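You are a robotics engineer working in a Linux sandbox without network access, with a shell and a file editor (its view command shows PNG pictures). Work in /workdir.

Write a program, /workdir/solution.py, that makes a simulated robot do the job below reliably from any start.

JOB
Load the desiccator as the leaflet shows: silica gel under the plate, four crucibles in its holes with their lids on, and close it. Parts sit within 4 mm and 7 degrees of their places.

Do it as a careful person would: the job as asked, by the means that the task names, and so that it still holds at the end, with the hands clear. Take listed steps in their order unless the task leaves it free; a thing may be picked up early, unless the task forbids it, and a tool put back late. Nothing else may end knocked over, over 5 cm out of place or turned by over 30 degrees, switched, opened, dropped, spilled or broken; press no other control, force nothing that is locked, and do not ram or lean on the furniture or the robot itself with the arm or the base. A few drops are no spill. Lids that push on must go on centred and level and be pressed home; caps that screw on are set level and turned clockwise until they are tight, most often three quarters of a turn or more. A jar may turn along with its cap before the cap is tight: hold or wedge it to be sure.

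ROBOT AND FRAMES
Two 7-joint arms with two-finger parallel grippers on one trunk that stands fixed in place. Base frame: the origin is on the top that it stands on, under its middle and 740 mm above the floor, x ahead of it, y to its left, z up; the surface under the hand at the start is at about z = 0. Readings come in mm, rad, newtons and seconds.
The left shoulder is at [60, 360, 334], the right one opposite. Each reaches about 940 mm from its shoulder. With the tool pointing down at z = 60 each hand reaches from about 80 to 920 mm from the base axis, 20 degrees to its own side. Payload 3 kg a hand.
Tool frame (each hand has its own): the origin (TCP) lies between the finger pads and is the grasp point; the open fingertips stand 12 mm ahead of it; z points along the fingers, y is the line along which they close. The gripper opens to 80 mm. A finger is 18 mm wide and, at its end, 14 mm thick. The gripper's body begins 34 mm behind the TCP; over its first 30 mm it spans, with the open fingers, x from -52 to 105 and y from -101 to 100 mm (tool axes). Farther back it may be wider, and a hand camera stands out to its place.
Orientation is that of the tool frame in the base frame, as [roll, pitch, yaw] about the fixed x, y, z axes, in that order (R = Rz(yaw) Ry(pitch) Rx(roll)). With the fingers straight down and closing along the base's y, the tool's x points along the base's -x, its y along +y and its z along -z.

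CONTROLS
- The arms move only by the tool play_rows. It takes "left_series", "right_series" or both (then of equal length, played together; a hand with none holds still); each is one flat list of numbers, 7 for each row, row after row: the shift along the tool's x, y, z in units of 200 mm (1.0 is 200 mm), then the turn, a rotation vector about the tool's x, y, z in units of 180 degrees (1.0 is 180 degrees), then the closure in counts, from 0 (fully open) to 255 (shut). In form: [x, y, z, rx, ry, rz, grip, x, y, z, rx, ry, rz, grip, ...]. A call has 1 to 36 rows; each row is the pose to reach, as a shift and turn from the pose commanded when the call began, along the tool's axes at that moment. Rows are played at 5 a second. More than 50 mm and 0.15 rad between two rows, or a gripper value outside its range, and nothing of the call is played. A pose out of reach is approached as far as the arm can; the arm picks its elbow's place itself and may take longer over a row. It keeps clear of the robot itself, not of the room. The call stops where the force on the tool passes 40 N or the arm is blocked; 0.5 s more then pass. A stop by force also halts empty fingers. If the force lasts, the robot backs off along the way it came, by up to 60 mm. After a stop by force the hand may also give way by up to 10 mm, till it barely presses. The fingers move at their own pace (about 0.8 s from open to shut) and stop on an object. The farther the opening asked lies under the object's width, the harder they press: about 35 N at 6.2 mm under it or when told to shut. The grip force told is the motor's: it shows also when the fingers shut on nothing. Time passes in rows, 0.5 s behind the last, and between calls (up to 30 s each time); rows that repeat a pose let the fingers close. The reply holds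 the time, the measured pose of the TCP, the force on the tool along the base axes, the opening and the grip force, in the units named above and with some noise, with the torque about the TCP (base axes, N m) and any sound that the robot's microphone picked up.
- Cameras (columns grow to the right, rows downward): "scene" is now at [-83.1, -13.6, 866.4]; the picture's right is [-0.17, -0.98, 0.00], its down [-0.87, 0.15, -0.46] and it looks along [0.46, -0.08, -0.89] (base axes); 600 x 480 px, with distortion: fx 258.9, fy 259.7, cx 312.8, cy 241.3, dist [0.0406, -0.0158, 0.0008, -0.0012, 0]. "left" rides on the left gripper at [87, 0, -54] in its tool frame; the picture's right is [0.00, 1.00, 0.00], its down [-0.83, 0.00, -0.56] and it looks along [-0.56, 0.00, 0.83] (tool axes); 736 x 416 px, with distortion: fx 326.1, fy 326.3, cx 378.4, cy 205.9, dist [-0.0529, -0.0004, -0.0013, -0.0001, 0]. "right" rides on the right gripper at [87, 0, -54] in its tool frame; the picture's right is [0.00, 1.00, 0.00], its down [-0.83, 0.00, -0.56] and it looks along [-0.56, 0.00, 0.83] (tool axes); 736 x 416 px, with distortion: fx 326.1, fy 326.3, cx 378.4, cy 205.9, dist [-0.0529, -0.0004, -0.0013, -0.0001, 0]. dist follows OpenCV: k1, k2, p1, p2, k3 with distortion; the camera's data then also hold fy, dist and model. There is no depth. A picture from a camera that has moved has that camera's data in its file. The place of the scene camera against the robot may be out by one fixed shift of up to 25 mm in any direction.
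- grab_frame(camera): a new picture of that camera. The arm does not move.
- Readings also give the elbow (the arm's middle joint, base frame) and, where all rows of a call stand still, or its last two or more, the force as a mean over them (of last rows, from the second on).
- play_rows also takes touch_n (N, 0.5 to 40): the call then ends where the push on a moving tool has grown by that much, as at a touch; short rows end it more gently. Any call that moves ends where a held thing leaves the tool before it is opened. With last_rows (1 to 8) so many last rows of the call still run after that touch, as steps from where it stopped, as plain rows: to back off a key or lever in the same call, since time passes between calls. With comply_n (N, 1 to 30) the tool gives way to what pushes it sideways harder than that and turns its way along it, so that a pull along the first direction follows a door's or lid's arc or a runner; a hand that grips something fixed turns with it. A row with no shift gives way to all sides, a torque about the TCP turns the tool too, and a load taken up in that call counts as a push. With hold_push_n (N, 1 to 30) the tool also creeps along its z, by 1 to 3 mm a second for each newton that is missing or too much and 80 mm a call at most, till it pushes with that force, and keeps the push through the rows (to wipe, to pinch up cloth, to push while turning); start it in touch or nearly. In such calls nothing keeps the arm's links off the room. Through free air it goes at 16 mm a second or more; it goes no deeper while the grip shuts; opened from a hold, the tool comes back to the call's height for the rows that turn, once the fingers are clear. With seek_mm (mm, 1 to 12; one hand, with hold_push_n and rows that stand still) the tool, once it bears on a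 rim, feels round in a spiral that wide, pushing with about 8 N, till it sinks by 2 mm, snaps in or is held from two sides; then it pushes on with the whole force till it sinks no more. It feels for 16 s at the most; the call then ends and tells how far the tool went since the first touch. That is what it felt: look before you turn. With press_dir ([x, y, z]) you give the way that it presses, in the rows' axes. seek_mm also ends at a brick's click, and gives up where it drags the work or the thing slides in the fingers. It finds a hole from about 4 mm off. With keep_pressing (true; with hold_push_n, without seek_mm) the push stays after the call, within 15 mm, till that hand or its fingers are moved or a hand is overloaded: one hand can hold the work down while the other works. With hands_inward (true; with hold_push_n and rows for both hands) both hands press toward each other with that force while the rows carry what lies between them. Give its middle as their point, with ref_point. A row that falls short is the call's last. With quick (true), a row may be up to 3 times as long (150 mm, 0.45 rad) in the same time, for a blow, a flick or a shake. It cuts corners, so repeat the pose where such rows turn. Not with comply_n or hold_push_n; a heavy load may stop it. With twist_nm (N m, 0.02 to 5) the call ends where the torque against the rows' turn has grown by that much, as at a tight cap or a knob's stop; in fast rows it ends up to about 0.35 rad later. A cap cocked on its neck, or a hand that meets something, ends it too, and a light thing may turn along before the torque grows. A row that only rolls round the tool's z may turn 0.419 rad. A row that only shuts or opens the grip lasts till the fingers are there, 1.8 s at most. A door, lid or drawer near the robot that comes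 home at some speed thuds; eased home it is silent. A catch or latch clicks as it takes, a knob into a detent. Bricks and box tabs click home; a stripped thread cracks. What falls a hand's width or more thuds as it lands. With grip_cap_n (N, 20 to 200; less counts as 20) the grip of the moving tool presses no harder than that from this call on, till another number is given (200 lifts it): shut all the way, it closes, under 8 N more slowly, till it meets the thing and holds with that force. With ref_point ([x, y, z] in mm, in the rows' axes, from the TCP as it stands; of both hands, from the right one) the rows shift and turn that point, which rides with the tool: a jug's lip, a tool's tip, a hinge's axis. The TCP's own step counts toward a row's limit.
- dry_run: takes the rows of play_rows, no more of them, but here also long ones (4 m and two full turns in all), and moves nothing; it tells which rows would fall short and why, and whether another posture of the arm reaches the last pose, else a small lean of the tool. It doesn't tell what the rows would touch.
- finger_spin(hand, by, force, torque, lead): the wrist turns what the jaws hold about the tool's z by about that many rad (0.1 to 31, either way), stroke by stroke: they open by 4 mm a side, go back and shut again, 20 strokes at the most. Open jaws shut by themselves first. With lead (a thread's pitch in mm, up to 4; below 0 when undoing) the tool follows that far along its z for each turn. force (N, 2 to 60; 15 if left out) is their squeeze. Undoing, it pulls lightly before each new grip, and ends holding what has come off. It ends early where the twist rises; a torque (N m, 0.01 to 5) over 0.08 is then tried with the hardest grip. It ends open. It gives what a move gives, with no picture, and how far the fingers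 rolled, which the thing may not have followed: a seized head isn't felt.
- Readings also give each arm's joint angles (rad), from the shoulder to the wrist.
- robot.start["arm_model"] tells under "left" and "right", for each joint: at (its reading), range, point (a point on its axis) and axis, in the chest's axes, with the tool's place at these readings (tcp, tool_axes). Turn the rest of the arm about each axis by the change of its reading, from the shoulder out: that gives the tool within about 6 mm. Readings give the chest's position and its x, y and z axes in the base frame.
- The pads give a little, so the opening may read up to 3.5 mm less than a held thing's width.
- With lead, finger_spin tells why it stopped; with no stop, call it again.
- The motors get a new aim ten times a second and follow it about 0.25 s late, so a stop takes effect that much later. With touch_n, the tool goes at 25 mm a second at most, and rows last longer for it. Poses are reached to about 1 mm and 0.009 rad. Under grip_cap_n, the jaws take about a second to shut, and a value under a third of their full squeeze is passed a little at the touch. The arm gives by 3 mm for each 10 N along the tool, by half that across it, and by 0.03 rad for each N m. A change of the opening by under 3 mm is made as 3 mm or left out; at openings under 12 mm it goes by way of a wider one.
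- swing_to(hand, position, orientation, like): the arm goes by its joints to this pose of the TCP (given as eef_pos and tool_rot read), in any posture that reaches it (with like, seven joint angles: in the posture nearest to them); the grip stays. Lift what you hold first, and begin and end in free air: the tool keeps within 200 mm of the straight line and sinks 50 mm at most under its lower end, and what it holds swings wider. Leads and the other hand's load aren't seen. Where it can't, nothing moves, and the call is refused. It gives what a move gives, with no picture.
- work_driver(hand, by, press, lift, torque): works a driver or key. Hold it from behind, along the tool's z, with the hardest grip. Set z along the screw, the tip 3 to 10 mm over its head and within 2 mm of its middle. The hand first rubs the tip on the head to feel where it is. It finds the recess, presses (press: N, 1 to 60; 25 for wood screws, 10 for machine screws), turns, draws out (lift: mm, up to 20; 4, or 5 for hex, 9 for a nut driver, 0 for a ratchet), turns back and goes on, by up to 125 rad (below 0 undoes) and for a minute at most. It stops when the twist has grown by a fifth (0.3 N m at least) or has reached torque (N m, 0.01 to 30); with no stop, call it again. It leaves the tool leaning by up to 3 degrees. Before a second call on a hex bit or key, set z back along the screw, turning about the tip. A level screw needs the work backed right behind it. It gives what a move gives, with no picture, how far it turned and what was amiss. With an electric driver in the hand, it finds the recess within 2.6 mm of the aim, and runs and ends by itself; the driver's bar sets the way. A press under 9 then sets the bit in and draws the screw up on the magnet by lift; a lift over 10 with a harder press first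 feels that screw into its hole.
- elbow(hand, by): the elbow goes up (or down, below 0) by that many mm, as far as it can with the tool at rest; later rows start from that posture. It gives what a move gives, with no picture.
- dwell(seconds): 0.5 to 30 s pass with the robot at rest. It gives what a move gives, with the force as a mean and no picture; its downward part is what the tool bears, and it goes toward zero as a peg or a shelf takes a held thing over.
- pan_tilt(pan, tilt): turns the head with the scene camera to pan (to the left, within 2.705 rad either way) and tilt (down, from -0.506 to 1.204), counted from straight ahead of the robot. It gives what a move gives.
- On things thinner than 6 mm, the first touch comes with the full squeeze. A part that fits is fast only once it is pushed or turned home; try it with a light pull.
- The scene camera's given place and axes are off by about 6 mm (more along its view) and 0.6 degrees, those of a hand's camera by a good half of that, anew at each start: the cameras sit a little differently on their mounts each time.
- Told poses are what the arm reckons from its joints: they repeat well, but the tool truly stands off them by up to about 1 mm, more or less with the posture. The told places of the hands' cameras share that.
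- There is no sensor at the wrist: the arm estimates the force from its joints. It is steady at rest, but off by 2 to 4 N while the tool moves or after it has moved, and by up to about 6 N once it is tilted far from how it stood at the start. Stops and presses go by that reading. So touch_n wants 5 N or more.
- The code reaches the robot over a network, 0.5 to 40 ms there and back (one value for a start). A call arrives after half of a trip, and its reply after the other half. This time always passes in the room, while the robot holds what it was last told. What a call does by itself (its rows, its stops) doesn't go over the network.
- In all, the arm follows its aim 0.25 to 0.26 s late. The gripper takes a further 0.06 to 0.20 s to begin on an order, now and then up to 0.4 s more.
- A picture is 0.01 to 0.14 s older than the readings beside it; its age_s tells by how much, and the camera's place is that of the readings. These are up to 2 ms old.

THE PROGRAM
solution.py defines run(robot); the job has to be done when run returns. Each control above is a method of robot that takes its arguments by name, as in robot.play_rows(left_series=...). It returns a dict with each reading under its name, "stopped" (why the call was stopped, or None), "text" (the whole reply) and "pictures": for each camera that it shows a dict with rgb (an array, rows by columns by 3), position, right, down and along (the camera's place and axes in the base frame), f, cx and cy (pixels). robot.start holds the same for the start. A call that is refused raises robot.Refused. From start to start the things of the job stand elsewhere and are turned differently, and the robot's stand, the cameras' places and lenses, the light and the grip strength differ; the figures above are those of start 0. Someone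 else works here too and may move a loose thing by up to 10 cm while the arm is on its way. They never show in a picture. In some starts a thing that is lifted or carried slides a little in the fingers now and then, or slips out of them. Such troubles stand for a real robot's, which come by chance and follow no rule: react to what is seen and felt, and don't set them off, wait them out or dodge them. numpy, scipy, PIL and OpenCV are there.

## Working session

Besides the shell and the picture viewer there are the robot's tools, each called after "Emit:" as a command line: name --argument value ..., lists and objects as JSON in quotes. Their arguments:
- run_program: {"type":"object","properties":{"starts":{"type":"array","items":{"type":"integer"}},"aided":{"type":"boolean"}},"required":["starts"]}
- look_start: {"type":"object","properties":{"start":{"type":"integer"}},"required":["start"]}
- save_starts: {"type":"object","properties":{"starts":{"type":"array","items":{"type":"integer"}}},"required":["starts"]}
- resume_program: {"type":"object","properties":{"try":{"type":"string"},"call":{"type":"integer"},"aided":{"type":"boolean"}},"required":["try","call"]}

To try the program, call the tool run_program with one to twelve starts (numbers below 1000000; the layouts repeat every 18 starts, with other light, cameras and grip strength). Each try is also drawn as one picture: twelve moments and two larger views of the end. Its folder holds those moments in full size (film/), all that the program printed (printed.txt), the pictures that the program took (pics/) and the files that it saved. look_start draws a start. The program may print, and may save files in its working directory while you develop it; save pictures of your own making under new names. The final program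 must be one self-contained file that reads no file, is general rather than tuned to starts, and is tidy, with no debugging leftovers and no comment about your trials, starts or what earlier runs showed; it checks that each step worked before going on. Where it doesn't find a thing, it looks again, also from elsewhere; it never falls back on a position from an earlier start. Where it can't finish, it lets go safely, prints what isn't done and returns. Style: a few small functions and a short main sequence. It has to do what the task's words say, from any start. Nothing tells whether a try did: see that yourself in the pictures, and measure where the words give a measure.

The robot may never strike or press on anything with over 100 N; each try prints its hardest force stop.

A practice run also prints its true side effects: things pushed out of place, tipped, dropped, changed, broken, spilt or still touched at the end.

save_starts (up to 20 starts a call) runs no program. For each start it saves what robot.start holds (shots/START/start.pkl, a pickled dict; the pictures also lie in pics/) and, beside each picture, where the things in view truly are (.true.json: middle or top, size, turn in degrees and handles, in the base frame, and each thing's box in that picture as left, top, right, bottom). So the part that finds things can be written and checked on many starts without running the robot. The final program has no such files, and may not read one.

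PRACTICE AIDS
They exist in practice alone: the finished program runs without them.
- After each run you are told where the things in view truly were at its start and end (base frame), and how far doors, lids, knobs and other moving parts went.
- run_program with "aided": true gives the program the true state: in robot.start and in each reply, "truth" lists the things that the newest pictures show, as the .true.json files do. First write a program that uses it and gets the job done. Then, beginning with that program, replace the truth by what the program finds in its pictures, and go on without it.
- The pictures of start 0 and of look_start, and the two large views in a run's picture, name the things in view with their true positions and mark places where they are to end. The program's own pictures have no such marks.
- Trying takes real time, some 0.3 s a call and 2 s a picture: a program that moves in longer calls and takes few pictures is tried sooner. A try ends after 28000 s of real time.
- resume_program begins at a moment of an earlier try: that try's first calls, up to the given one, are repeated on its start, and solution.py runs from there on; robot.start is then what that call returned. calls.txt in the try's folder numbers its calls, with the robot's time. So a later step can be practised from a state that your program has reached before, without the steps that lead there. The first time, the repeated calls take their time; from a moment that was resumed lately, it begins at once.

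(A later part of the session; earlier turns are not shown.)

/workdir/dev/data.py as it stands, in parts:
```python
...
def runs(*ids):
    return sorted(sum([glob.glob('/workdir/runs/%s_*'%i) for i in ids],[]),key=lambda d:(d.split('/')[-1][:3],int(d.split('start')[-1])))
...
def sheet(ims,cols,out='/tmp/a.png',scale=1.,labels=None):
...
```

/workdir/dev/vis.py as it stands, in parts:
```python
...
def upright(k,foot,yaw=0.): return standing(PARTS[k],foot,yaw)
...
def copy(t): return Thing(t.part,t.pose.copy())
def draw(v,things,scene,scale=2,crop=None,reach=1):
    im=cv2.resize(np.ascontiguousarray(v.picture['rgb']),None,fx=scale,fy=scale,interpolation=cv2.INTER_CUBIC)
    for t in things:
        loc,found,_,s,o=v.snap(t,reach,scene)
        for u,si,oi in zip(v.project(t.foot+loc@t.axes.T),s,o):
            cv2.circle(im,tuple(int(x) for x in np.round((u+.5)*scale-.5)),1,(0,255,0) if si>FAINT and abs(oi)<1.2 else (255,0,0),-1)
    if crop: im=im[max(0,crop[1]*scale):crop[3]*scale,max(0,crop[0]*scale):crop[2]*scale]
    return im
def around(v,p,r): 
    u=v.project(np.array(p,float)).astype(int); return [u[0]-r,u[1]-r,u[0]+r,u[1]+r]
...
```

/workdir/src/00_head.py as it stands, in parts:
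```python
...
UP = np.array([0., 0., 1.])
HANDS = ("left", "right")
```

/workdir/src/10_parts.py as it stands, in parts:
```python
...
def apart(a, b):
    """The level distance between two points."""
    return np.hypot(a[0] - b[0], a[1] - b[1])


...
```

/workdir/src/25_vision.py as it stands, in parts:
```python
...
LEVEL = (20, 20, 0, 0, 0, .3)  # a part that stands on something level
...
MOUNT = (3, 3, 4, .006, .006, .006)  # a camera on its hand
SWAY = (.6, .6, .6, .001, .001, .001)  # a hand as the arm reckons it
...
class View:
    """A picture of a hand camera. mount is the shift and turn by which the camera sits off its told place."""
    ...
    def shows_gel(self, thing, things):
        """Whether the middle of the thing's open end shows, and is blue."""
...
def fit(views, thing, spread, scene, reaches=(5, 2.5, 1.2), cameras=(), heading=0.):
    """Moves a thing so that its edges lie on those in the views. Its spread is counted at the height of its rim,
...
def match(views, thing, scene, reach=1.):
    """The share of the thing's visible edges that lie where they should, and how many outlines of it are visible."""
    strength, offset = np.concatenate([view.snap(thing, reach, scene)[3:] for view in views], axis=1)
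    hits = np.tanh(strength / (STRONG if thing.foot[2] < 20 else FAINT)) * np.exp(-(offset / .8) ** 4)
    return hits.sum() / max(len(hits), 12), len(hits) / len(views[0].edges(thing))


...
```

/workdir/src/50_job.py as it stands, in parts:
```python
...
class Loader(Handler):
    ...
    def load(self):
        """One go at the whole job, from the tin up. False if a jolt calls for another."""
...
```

Emit:
run_program --starts '[1008,1009,1010,1011,1012,1013,1014,1015,1016,1017,1018,1019]'

```text
start 1008: the program ran to its end; ended at 499 s after 366 calls; force stops 0; side effects: none; picture: runs/047_start1008/film.png
truly, at the start (base frame, mm): glass desiccator middle [354.0, -130.0, 46.0], turned 90.0 degrees; silica gel tin middle [500.0, -183.0, 12.0], turned -169.0 degrees; porcelain plate middle [409.0, 69.0, 24.0], turned 16.0 degrees; crucible middle [465.0, 332.0, 19.0], turned -85.0 degrees; crucible lid middle [98.0, -243.0, 12.0], turned -106.0 degrees; crucible middle [182.0, -22.0, 19.0], turned 146.0 degrees; crucible lid middle [181.0, -153.0, 12.0], turned 132.0 degrees; crucible middle [696.0, 93.0, 19.0], turned -38.0 degrees; crucible lid middle [417.0, -547.0, 12.0], turned 61.0 degrees; crucible middle [390.0, 217.0, 19.0], turned 111.0 degrees; desiccator lid middle [401.0, -343.0, 38.0], turned 82.0 degrees; leaflet middle [694.0, -199.0, 133.0], turned -93.0 degrees
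truly, at the end (base frame, mm): glass desiccator middle [354.0, -130.0, 46.0], turned 90.0 degrees; porcelain plate middle [353.0, -131.0, 66.0], turned -91.0 degrees; crucible lid middle [319.0, -163.0, 75.0], turned 56.0 degrees; crucible lid middle [386.0, -164.0, 75.0], turned -124.0 degrees; crucible middle [319.0, -164.0, 50.0], turned 82.0 degrees; crucible lid middle [387.0, -98.0, 75.0], turned 150.0 degrees; crucible middle [320.0, -97.0, 50.0], turned 157.0 degrees; crucible lid middle [320.0, -98.0, 75.0], turned 129.0 degrees; desiccator lid middle [354.0, -130.0, 130.0], turned 82.0 degrees
The desiccator is loaded and closed.

start 1009: the program ran to its end; ended at 474 s after 344 calls; force stops 0; side effects: none; picture: runs/047_start1009/film.png
truly, at the start (base frame, mm): glass desiccator middle [367.0, -39.0, 46.0], turned 97.0 degrees; silica gel tin middle [150.0, 70.0, 12.0], turned 70.0 degrees; porcelain plate middle [463.0, 191.0, 24.0], turned 123.0 degrees; crucible middle [188.0, 157.0, 19.0], turned 2.0 degrees; crucible lid middle [177.0, -99.0, 12.0], turned -138.0 degrees; crucible middle [272.0, 311.0, 19.0], turned -144.0 degrees; crucible lid middle [304.0, -482.0, 12.0], turned -14.0 degrees; crucible middle [481.0, 349.0, 19.0], turned 78.0 degrees; crucible lid middle [198.0, -270.0, 12.0], turned 66.0 degrees; crucible middle [459.0, 417.0, 19.0], turned -11.0 degrees; crucible lid middle [322.0, -263.0, 12.0], turned -85.0 degrees; desiccator lid middle [455.0, -265.0, 38.0], turned 90.0 degrees; leaflet middle [694.0, -118.0, 133.0], turned -86.0 degrees; bottle cap middle [925.0, -492.0, 197.0], turned -102.0 degrees
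truly, at the end (base frame, mm): glass desiccator middle [367.0, -39.0, 46.0], turned 97.0 degrees; porcelain plate middle [368.0, -39.0, 66.0], turned 90.0 degrees; crucible lid middle [401.0, -7.0, 75.0], turned -65.0 degrees; crucible lid middle [334.0, -6.0, 75.0], turned -73.0 degrees; crucible lid middle [401.0, -72.0, 75.0], turned -38.0 degrees; crucible middle [335.0, -6.0, 51.0], turned -159.0 degrees; crucible lid middle [334.0, -73.0, 75.0], turned 2.0 degrees; desiccator lid middle [368.0, -38.0, 130.0], turned 86.0 degrees
The desiccator is loaded and closed.

start 1010: the program ran to its end; ended at 553 s after 425 calls; force stops 0; side effects: none; picture: runs/047_start1010/film.png
truly, at the start (base frame, mm): glass desiccator middle [496.0, -159.0, 46.0], turned -68.0 degrees; silica gel tin middle [484.0, 73.0, 12.0], turned -78.0 degrees; porcelain plate middle [258.0, 101.0, 24.0], turned -169.0 degrees; crucible middle [213.0, -77.0, 19.0], turned 138.0 degrees; crucible lid middle [674.0, -96.0, 12.0], turned 159.0 degrees; crucible middle [123.0, 130.0, 19.0], turned 94.0 degrees; crucible lid middle [803.0, 171.0, 12.0], turned -53.0 degrees; crucible middle [126.0, -206.0, 19.0], turned 123.0 degrees; crucible lid middle [777.0, -197.0, 12.0], turned -26.0 degrees; crucible middle [96.0, -107.0, 19.0], turned -120.0 degrees; crucible lid middle [811.0, -44.0, 12.0], turned 173.0 degrees; desiccator lid middle [653.0, 81.0, 38.0], turned 180.0 degrees; leaflet middle [412.0, 353.0, 133.0], turned -3.0 degrees
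truly, at the end (base frame, mm): glass desiccator middle [496.0, -159.0, 46.0], turned -68.0 degrees; porcelain plate middle [494.0, -158.0, 66.0], turned 85.0 degrees; crucible middle [459.0, -188.0, 50.0], turned 63.0 degrees; crucible lid middle [465.0, -122.0, 75.0], turned -95.0 degrees; crucible lid middle [524.0, -193.0, 75.0], turned -162.0 degrees; crucible middle [530.0, -127.0, 51.0], turned 74.0 degrees; crucible lid middle [529.0, -128.0, 75.0], turned 30.0 degrees; crucible middle [464.0, -122.0, 51.0], turned 42.0 degrees; crucible lid middle [459.0, -188.0, 75.0], turned -129.0 degrees; desiccator lid middle [496.0, -159.0, 130.0], turned 180.0 degrees
The desiccator is loaded and closed.

start 1011: the program ran to its end; ended at 547 s after 390 calls; force stops 0; side effects: none; picture: runs/047_start1011/film.png
truly, at the start (base frame, mm): glass desiccator middle [308.0, -156.0, 46.0], turned 91.0 degrees; silica gel tin middle [219.0, 127.0, 12.0], turned -174.0 degrees; porcelain plate middle [355.0, 56.0, 24.0], turned -167.0 degrees; crucible middle [296.0, 198.0, 19.0], turned -84.0 degrees; crucible lid middle [340.0, -557.0, 12.0], turned 119.0 degrees; crucible middle [465.0, 272.0, 19.0], turned -160.0 degrees; crucible lid middle [216.0, -335.0, 12.0], turned 54.0 degrees; crucible middle [336.0, 281.0, 19.0], turned -144.0 degrees; crucible lid middle [87.0, -196.0, 12.0], turned -59.0 degrees; crucible middle [78.0, 60.0, 19.0], turned 132.0 degrees; desiccator lid middle [405.0, -365.0, 38.0], turned 90.0 degrees; leaflet middle [628.0, -182.0, 133.0], turned -93.0 degrees
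truly, at the end (base frame, mm): glass desiccator middle [308.0, -156.0, 46.0], turned 91.0 degrees; porcelain plate middle [309.0, -158.0, 66.0], turned 91.0 degrees; crucible middle [342.0, -124.0, 50.0], turned 68.0 degrees; crucible lid middle [343.0, -125.0, 75.0], turned -138.0 degrees; crucible lid middle [275.0, -125.0, 75.0], turned 160.0 degrees; crucible lid middle [343.0, -190.0, 75.0], turned 151.0 degrees; crucible lid middle [276.0, -192.0, 75.0], turned 20.0 degrees; desiccator lid middle [309.0, -156.0, 130.0], turned 120.0 degrees
The desiccator is loaded and closed.

start 1012: the program ran to its end; ended at 550 s after 407 calls; force stops 0; side effects: none; picture: runs/047_start1012/film.png
truly, at the start (base frame, mm): glass desiccator middle [350.0, -130.0, 46.0], turned 90.0 degrees; silica gel tin middle [510.0, -137.0, 12.0], turned -31.0 degrees; porcelain plate middle [460.0, 85.0, 24.0], turned 110.0 degrees; crucible middle [361.0, 233.0, 19.0], turned -39.0 degrees; crucible lid middle [173.0, -216.0, 12.0], turned -91.0 degrees; crucible middle [185.0, 29.0, 19.0], turned 40.0 degrees; crucible lid middle [232.0, -337.0, 12.0], turned -156.0 degrees; crucible middle [194.0, -81.0, 19.0], turned 78.0 degrees; crucible middle [636.0, 210.0, 19.0], turned -154.0 degrees; crucible lid middle [389.0, -551.0, 12.0], turned 137.0 degrees; desiccator lid middle [421.0, -378.0, 38.0], turned 100.0 degrees; leaflet middle [692.0, -165.0, 133.0], turned -83.0 degrees
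truly, at the end (base frame, mm): glass desiccator middle [350.0, -130.0, 46.0], turned 90.0 degrees; porcelain plate middle [352.0, -129.0, 66.0], turned 2.0 degrees; crucible lid middle [386.0, -161.0, 75.0], turned 154.0 degrees; crucible middle [384.0, -95.0, 51.0], turned 106.0 degrees; crucible lid middle [383.0, -95.0, 75.0], turned -144.0 degrees; crucible lid middle [319.0, -163.0, 75.0], turned 109.0 degrees; crucible lid middle [318.0, -98.0, 75.0], turned 46.0 degrees; desiccator lid middle [351.0, -130.0, 130.0], turned -139.0 degrees
The desiccator is loaded and closed.

start 1013: the program ran to its end; ended at 467 s after 342 calls; force stops 0; side effects: none; picture: runs/047_start1013/film.png
truly, at the start (base frame, mm): glass desiccator middle [349.0, -54.0, 46.0], turned 83.0 degrees; silica gel tin middle [177.0, 140.0, 12.0], turned 71.0 degrees; porcelain plate middle [407.0, 196.0, 24.0], turned 85.0 degrees; crucible middle [206.0, 232.0, 19.0], turned -29.0 degrees; crucible lid middle [521.0, 47.0, 12.0], turned -5.0 degrees; crucible middle [283.0, 132.0, 19.0], turned -6.0 degrees; crucible lid middle [136.0, 6.0, 12.0], turned -77.0 degrees; crucible middle [628.0, 264.0, 19.0], turned 28.0 degrees; crucible lid middle [419.0, -397.0, 12.0], turned -175.0 degrees; crucible middle [219.0, 306.0, 19.0], turned -19.0 degrees; crucible lid middle [126.0, -190.0, 12.0], turned -108.0 degrees; desiccator lid middle [455.0, -265.0, 38.0], turned 90.0 degrees; leaflet middle [690.0, -95.0, 133.0], turned -91.0 degrees
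truly, at the end (base frame, mm): glass desiccator middle [347.0, -53.0, 46.0], turned 85.0 degrees; porcelain plate middle [346.0, -52.0, 66.0], turned 2.0 degrees; crucible lid middle [377.0, -18.0, 75.0], turned -120.0 degrees; crucible lid middle [312.0, -20.0, 75.0], turned -166.0 degrees; crucible middle [314.0, -86.0, 51.0], turned -94.0 degrees; crucible lid middle [314.0, -86.0, 75.0], turned 154.0 degrees; crucible middle [311.0, -20.0, 50.0], turned -51.0 degrees; crucible lid middle [380.0, -83.0, 75.0], turned 104.0 degrees; desiccator lid middle [346.0, -53.0, 130.0], turned 90.0 degrees
The desiccator is loaded and closed.

start 1014: the program ran to its end; ended at 503 s after 360 calls; force stops 0; side effects: none; picture: runs/047_start1014/film.png
truly, at the start (base frame, mm): glass desiccator middle [350.0, -130.0, 46.0], turned 90.0 degrees; silica gel tin middle [514.0, -108.0, 12.0], turned -30.0 degrees; porcelain plate middle [432.0, 133.0, 24.0], turned 81.0 degrees; crucible middle [215.0, -81.0, 19.0], turned 39.0 degrees; crucible lid middle [205.0, -430.0, 12.0], turned 35.0 degrees; crucible middle [649.0, 167.0, 19.0], turned -171.0 degrees; crucible lid middle [247.0, -524.0, 12.0], turned -32.0 degrees; crucible middle [377.0, 327.0, 19.0], turned 155.0 degrees; crucible lid middle [293.0, -290.0, 12.0], turned 158.0 degrees; crucible middle [209.0, 157.0, 19.0], turned -88.0 degrees; crucible lid middle [217.0, -275.0, 12.0], turned -142.0 degrees; desiccator lid middle [436.0, -451.0, 38.0], turned -178.0 degrees; leaflet middle [683.0, -142.0, 133.0], turned -91.0 degrees
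truly, at the end (base frame, mm): glass desiccator middle [350.0, -130.0, 46.0], turned 90.0 degrees; porcelain plate middle [349.0, -129.0, 66.0], turned 3.0 degrees; crucible middle [317.0, -164.0, 50.0], turned -49.0 degrees; crucible lid middle [318.0, -164.0, 75.0], turned -54.0 degrees; crucible middle [384.0, -160.0, 51.0], turned 47.0 degrees; crucible lid middle [313.0, -98.0, 75.0], turned -149.0 degrees; crucible lid middle [379.0, -95.0, 75.0], turned -62.0 degrees; crucible lid middle [383.0, -159.0, 75.0], turned 177.0 degrees; desiccator lid middle [350.0, -130.0, 130.0], turned -133.0 degrees
The desiccator is loaded and closed.

start 1015: the program ran to its end; ended at 402 s after 300 calls; force stops 0; side effects: none; picture: runs/047_start1015/film.png
truly, at the start (base frame, mm): glass desiccator middle [414.0, -58.0, 46.0], turned 178.0 degrees; silica gel tin middle [525.0, 215.0, 12.0], turned 62.0 degrees; porcelain plate middle [327.0, 187.0, 24.0], turned 89.0 degrees; crucible middle [166.0, 167.0, 19.0], turned 84.0 degrees; crucible lid middle [205.0, 5.0, 12.0], turned -134.0 degrees; crucible middle [331.0, 441.0, 19.0], turned -135.0 degrees; crucible lid middle [488.0, -425.0, 12.0], turned -83.0 degrees; crucible middle [186.0, 234.0, 19.0], turned -137.0 degrees; crucible lid middle [210.0, -213.0, 12.0], turned -157.0 degrees; crucible middle [436.0, 384.0, 19.0], turned -79.0 degrees; crucible lid middle [276.0, -332.0, 12.0], turned -149.0 degrees; desiccator lid middle [426.0, -263.0, 38.0], turned 90.0 degrees; leaflet middle [704.0, -33.0, 133.0], turned -96.0 degrees
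truly, at the end (base frame, mm): glass desiccator middle [414.0, -58.0, 46.0], turned 178.0 degrees; porcelain plate middle [413.0, -59.0, 66.0], turned 0.0 degrees; crucible lid middle [446.0, -25.0, 75.0], turned -44.0 degrees; crucible middle [380.0, -92.0, 51.0], turned -89.0 degrees; crucible lid middle [380.0, -27.0, 75.0], turned 158.0 degrees; crucible lid middle [446.0, -91.0, 75.0], turned -144.0 degrees; crucible middle [380.0, -26.0, 51.0], turned -91.0 degrees; crucible lid middle [380.0, -92.0, 75.0], turned -103.0 degrees; desiccator lid middle [414.0, -57.0, 130.0], turned 90.0 degrees
The desiccator is loaded and closed.

start 1016: the program ran to its end; ended at 538 s after 376 calls; force stops 0; side effects: none; picture: runs/047_start1016/film.png
truly, at the start (base frame, mm): glass desiccator middle [251.0, -141.0, 46.0], turned -88.0 degrees; silica gel tin middle [181.0, 46.0, 12.0], turned -49.0 degrees; porcelain plate middle [449.0, 113.0, 24.0], turned 178.0 degrees; crucible middle [398.0, -16.0, 19.0], turned 137.0 degrees; crucible lid middle [521.0, -129.0, 12.0], turned -2.0 degrees; crucible middle [611.0, 198.0, 19.0], turned -92.0 degrees; crucible lid middle [423.0, -145.0, 12.0], turned 131.0 degrees; crucible middle [223.0, 174.0, 19.0], turned 64.0 degrees; crucible lid middle [269.0, -374.0, 12.0], turned -91.0 degrees; crucible middle [313.0, 256.0, 19.0], turned 126.0 degrees; crucible lid middle [175.0, -294.0, 12.0], turned 39.0 degrees; desiccator lid middle [441.0, -363.0, 38.0], turned 93.0 degrees; leaflet middle [684.0, -88.0, 133.0], turned -93.0 degrees
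truly, at the end (base frame, mm): glass desiccator middle [273.0, -107.0, 46.0], turned -86.0 degrees; porcelain plate middle [273.0, -107.0, 66.0], turned 91.0 degrees; crucible lid middle [306.0, -139.0, 75.0], turned 104.0 degrees; crucible lid middle [239.0, -75.0, 75.0], turned -18.0 degrees; crucible middle [306.0, -73.0, 51.0], turned -56.0 degrees; crucible lid middle [305.0, -75.0, 75.0], turned 165.0 degrees; crucible lid middle [241.0, -141.0, 75.0], turned -123.0 degrees; desiccator lid middle [274.0, -106.0, 130.0], turned 78.0 degrees
The desiccator is loaded and closed.

start 1017: the program ran to its end; ended at 500 s after 364 calls; force stops 0; side effects: none; picture: runs/047_start1017/film.png
truly, at the start (base frame, mm): glass desiccator middle [410.0, -64.0, 46.0], turned -178.0 degrees; silica gel tin middle [92.0, -98.0, 12.0], turned -2.0 degrees; porcelain plate middle [435.0, 136.0, 24.0], turned 85.0 degrees; crucible middle [115.0, 27.0, 19.0], turned -165.0 degrees; crucible lid middle [206.0, -116.0, 12.0], turned -39.0 degrees; crucible middle [448.0, 281.0, 19.0], turned 83.0 degrees; crucible middle [330.0, 289.0, 19.0], turned -154.0 degrees; crucible lid middle [393.0, -505.0, 12.0], turned 92.0 degrees; crucible middle [119.0, 118.0, 19.0], turned -112.0 degrees; crucible lid middle [82.0, -182.0, 12.0], turned -170.0 degrees; desiccator lid middle [409.0, -352.0, 38.0], turned 82.0 degrees; leaflet middle [674.0, -25.0, 133.0], turned -89.0 degrees; bottle cap middle [875.0, -542.0, 197.0], turned -102.0 degrees
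truly, at the end (base frame, mm): glass desiccator middle [410.0, -64.0, 46.0], turned -178.0 degrees; porcelain plate middle [409.0, -62.0, 66.0], turned 3.0 degrees; crucible lid middle [444.0, -94.0, 75.0], turned -50.0 degrees; crucible lid middle [378.0, -97.0, 75.0], turned -134.0 degrees; crucible middle [440.0, -27.0, 51.0], turned -92.0 degrees; crucible lid middle [374.0, -32.0, 75.0], turned -55.0 degrees; crucible lid middle [439.0, -28.0, 75.0], turned 120.0 degrees; desiccator lid middle [410.0, -65.0, 130.0], turned -173.0 degrees
The desiccator is loaded and closed.

start 1018: the program ran to its end; ended at 503 s after 377 calls; force stops 0; side effects: none; picture: runs/047_start1018/film.png
truly, at the start (base frame, mm): glass desiccator middle [341.0, -103.0, 46.0], turned 96.0 degrees; silica gel tin middle [197.0, 65.0, 12.0], turned -82.0 degrees; porcelain plate middle [396.0, 129.0, 24.0], turned -1.0 degrees; crucible middle [522.0, 141.0, 19.0], turned -49.0 degrees; crucible lid middle [128.0, -173.0, 12.0], turned 152.0 degrees; crucible middle [140.0, 184.0, 19.0], turned -60.0 degrees; crucible lid middle [204.0, -301.0, 12.0], turned -83.0 degrees; crucible middle [257.0, 322.0, 19.0], turned -24.0 degrees; crucible lid middle [324.0, -561.0, 12.0], turned 25.0 degrees; crucible middle [369.0, 300.0, 19.0], turned 91.0 degrees; desiccator lid middle [382.0, -362.0, 38.0], turned 111.0 degrees; leaflet middle [633.0, -199.0, 133.0], turned -85.0 degrees
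truly, at the end (base frame, mm): glass desiccator middle [341.0, -104.0, 46.0], turned 95.0 degrees; porcelain plate middle [340.0, -106.0, 66.0], turned -90.0 degrees; crucible lid middle [373.0, -138.0, 75.0], turned 165.0 degrees; crucible lid middle [307.0, -140.0, 75.0], turned 24.0 degrees; crucible middle [307.0, -139.0, 50.0], turned 38.0 degrees; crucible lid middle [373.0, -73.0, 75.0], turned 39.0 degrees; crucible middle [307.0, -73.0, 51.0], turned -119.0 degrees; crucible lid middle [307.0, -72.0, 75.0], turned 24.0 degrees; desiccator lid middle [341.0, -104.0, 130.0], turned 111.0 degrees
The desiccator is loaded and closed.

start 1019: the program ran to its end; ended at 463 s after 342 calls; force stops 0; side effects: none; picture: runs/047_start1019/film.png
truly, at the start (base frame, mm): glass desiccator middle [345.0, -96.0, 46.0], turned 83.0 degrees; silica gel tin middle [100.0, 142.0, 12.0], turned 41.0 degrees; porcelain plate middle [429.0, 123.0, 24.0], turned 95.0 degrees; crucible middle [543.0, -52.0, 19.0], turned -83.0 degrees; crucible lid middle [168.0, -150.0, 12.0], turned 164.0 degrees; crucible middle [361.0, 258.0, 19.0], turned -60.0 degrees; crucible lid middle [283.0, -314.0, 12.0], turned 126.0 degrees; crucible middle [524.0, 310.0, 19.0], turned -97.0 degrees; crucible middle [264.0, 74.0, 19.0], turned 102.0 degrees; crucible lid middle [208.0, -356.0, 12.0], turned 104.0 degrees; desiccator lid middle [455.0, -322.0, 38.0], turned 90.0 degrees; leaflet middle [702.0, -81.0, 133.0], turned -91.0 degrees; bottle cap middle [925.0, -542.0, 197.0], turned -102.0 degrees
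truly, at the end (base frame, mm): glass desiccator middle [345.0, -95.0, 46.0], turned 84.0 degrees; porcelain plate middle [347.0, -95.0, 66.0], turned 0.0 degrees; crucible lid middle [379.0, -127.0, 75.0], turned -90.0 degrees; crucible lid middle [380.0, -62.0, 75.0], turned -40.0 degrees; crucible lid middle [314.0, -128.0, 75.0], turned -76.0 degrees; crucible middle [313.0, -62.0, 51.0], turned 87.0 degrees; crucible lid middle [313.0, -62.0, 75.0], turned 163.0 degrees; desiccator lid middle [345.0, -95.0, 130.0], turned 90.0 degrees
The desiccator is loaded and closed.
```

```bash
cd /workdir && cat > dev/ends047.py <<'E'
import numpy as np
# start: bowl, plate(x,y,yaw), cover, lids
R={1008:((354,-130),(353,-131,-91),(354,-130),[(319,-163),(386,-164),(387,-98),(320,-98)]),
1009:((367,-39),(368,-39,90),(368,-38),[(401,-7),(334,-6),(401,-72),(334,-73)]),
1010:((496,-159),(494,-158,85),(496,-159),[(465,-122),(524,-193),(529,-128),(459,-188)]),
1011:((308,-156),(309,-158,91),(309,-156),[(343,-125),(275,-125),(343,-190),(276,-192)]),
1012:((350,-130),(352,-129,2),(351,-130),[(386,-161),(383,-95),(319,-163),(318,-98)]),
1013:((347,-53),(346,-52,2),(346,-53),[(377,-18),(312,-20),(314,-86),(380,-83)]),
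1014:((350,-130),(349,-129,3),(350,-130),[(318,-164),(313,-98),(379,-95),(383,-159)]),
1015:((414,-58),(413,-59,0),(414,-57),[(446,-25),(380,-27),(446,-91),(380,-92)]),
1016:((273,-107),(273,-107,91),(274,-106),[(306,-139),(239,-75),(305,-75),(241,-141)]),
1017:((410,-64),(409,-62,3),(410,-65),[(444,-94),(378,-97),(374,-32),(439,-28)]),
1018:((341,-104),(340,-106,-90),(341,-104),[(373,-138),(307,-140),(373,-73),(307,-72)]),
1019:((345,-95),(347,-95,0),(345,-95),[(379,-127),(380,-62),(314,-128),(313,-62)])}
for s,(b,p,c,L) in R.items():
    a=np.radians(p[2]+45+90*np.arange(4)); H=np.array(p[:2])+47*np.c_[np.cos(a),np.sin(a)]
    print(s,'plate %.1f cover %.1f lids'%(np.hypot(*np.subtract(p[:2],b)),np.hypot(*np.subtract(c,b))),np.round([np.linalg.norm(H-l,axis=1).min() for l in L],1))
E
python dev/ends047.py; ls runs/047_start1008/pics | head -8; cat runs/047_start1008/pics/$(ls runs/047_start1008/pics | grep json | sed -n 6p) | cut -c1-500
```

```text
1008 plate 1.4 cover 0.0 lids [0.7 0.9 0.4 0.9]
1009 plate 1.0 cover 1.4 lids [1.3 0.8 0.3 1.1]
1010 plate 2.2 cover 0.0 lids [1.2 1.  1.  1. ]
1011 plate 2.2 cover 1.0 lids [1.6 0.4 0.7 0.4]
1012 plate 2.2 cover 1.0 lids [0.4 1.1 1.  1.1]
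1013 plate 1.4 cover 1.0 lids [1.1 0.4 0.4 1.1]
1014 plate 1.4 cover 0.0 lids [0.5 1.2 1.7 1.7]
1015 plate 1.4 cover 1.0 lids [0.8 1.3 1.3 0.3]
1016 plate 0.0 cover 1.4 lids [1.  0.7 1.9 0.7]
1017 plate 2.2 cover 1.0 lids [0.6 0.5 1.5 1.7]
1018 plate 2.2 cover 0.0 lids [1.3 0.8 0.3 0.8]
1019 plate 2.0 cover 0.0 lids [1.7 0.3 0.3 0.8]
000_left.json
000_left.png
000_right.json
000_right.png
000_scene.json
000_scene.png
008_left.json
008_left.png
{"position": [607.0, 299.2, 454.1], "right": [-0.0043, -1.0, -0.0027], "down": [-0.8253, 0.0021, 0.5647], "along": [-0.5647, 0.0046, -0.8253], "f": 326.1, "cx": 378.4, "cy": 205.9, "fy": 326.3, "dist": [-0.0529, -0.0004, -0.0013, -0.0001, 0], "model": "radial", "age_s": 0.046}
```

```bash
cd /workdir && cat > dev/check_pics.py <<'E'
"""Measures the tin and shows the load in the pictures of unaided runs."""
import sys,json,os; sys.path.insert(0,'/workdir/dev')
from vis import *
FAR=np.array([[0,0,5000.,1]])
def views(d,mounts):
    out=[]
    for f in sorted(glob.glob(d+'/pics/*.png'),key=lambda f:int(os.path.basename(f).split('_')[0])):
        if os.path.basename(f).startswith('000'): continue
        p={k:(np.array(v) if isinstance(v,list) else v) for k,v in json.load(open(f[:-4]+'.json')).items()}
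        p['rgb']=cv2.imread(f)[...,::-1].copy(); h=f[:-4].split('_')[-1]
        v=View(p,mounts[h],FAR); v.file=os.path.basename(f)
        cam=np.array([p['right'],p['down'],p['along']]).T@np.array([[0,1,0],[-.83,0,-.56],[-.56,0,.83]])
        v.tcp=p['position']-cam@[87,0,-54]; out.append(v)
    return out
tins,loads,labels=[],[],[]
for d in runs(*sys.argv[1:]):
    mounts={h:np.zeros(6) for h in HANDS}; V=views(d,mounts)
    bowl=upright('bowl',[*V[6].tcp[:2],0])
    fit(V[6:7],bowl,LEVEL,[],(12,5,2))
    C=[v for v in V[6:12]]
    fit(C,bowl,LEVEL,[],(12,5,2,1),[(m,MOUNT) for m in mounts.values()]+[(v.sway,SWAY) for v in C])
    last=None; over=[]
    for v in V[12:]:
        if abs(v.tcp[2]-235)>6 or apart(v.tcp,bowl.foot)>55: continue
        over.append(v); b=upright('bowl',[*v.tcp[:2],0]); fit([v],b,LEVEL,[],(9,4,2,1))
        t=upright('tin',b.foot+6*UP)
        if v.shows_gel(t,[]):
            fit([v],t,LEVEL,[b],(9,4,2,1)); last=(v,b,t)
    v,b,t=last
    print(d[14:],'tin',v.file,(t.foot-b.foot)[:2].round(1),'%.1f mm'%apart(t.foot,b.foot),'match',np.round(match([v],t,[b]),2),'pictures',len(V))
    tins.append(cv2.resize(draw(v,[t,b],[b],1,around(v,b.foot+60*UP,150)),(240,200))); labels.append(d.split('start')[1])
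    w=over[-3]; loads.append(cv2.resize(draw(w,[],[],1,around(w,b.foot+70*UP,150)),(240,200)))
sheet(tins+loads,6,labels=labels*2)
E
python dev/check_pics.py 047
```

```text
047_start1008 tin 110_left.png [0.1 0.9] 0.9 mm match [0.98 1.  ] pictures 73
047_start1009 tin 087_right.png [-1.3  1.5] 2.0 mm match [1. 1.] pictures 68
047_start1010 tin 087_left.png [-0.4 -0.6] 0.7 mm match [0.92 1.  ] pictures 85
047_start1011 tin 107_left.png [ 0.3 -0.6] 0.7 mm match [0.43 1.  ] pictures 74
047_start1012 tin 151_right.png [0.4 0.3] 0.5 mm match [0.36 1.  ] pictures 82
047_start1013 tin 086_right.png [-0.4  0.7] 0.8 mm match [0.99 1.  ] pictures 68
047_start1014 tin 087_left.png [0.6 0.1] 0.6 mm match [0.99 1.  ] pictures 72
047_start1015 tin 087_left.png [-1.5  0.2] 1.5 mm match [1. 1.] pictures 62
047_start1016 tin 101_left.png [ 0.3 -0.6] 0.7 mm match [0.96 1.  ] pictures 73
047_start1017 tin 106_left.png [-0.1  0.5] 0.5 mm match [0.34 1.  ] pictures 71
047_start1018 tin 128_right.png [0.  0.1] 0.1 mm match [0.98 1.  ] pictures 75
047_start1019 tin 087_right.png [ 1.3 -0.8] 1.5 mm match [0.99 1.  ] pictures 68
```

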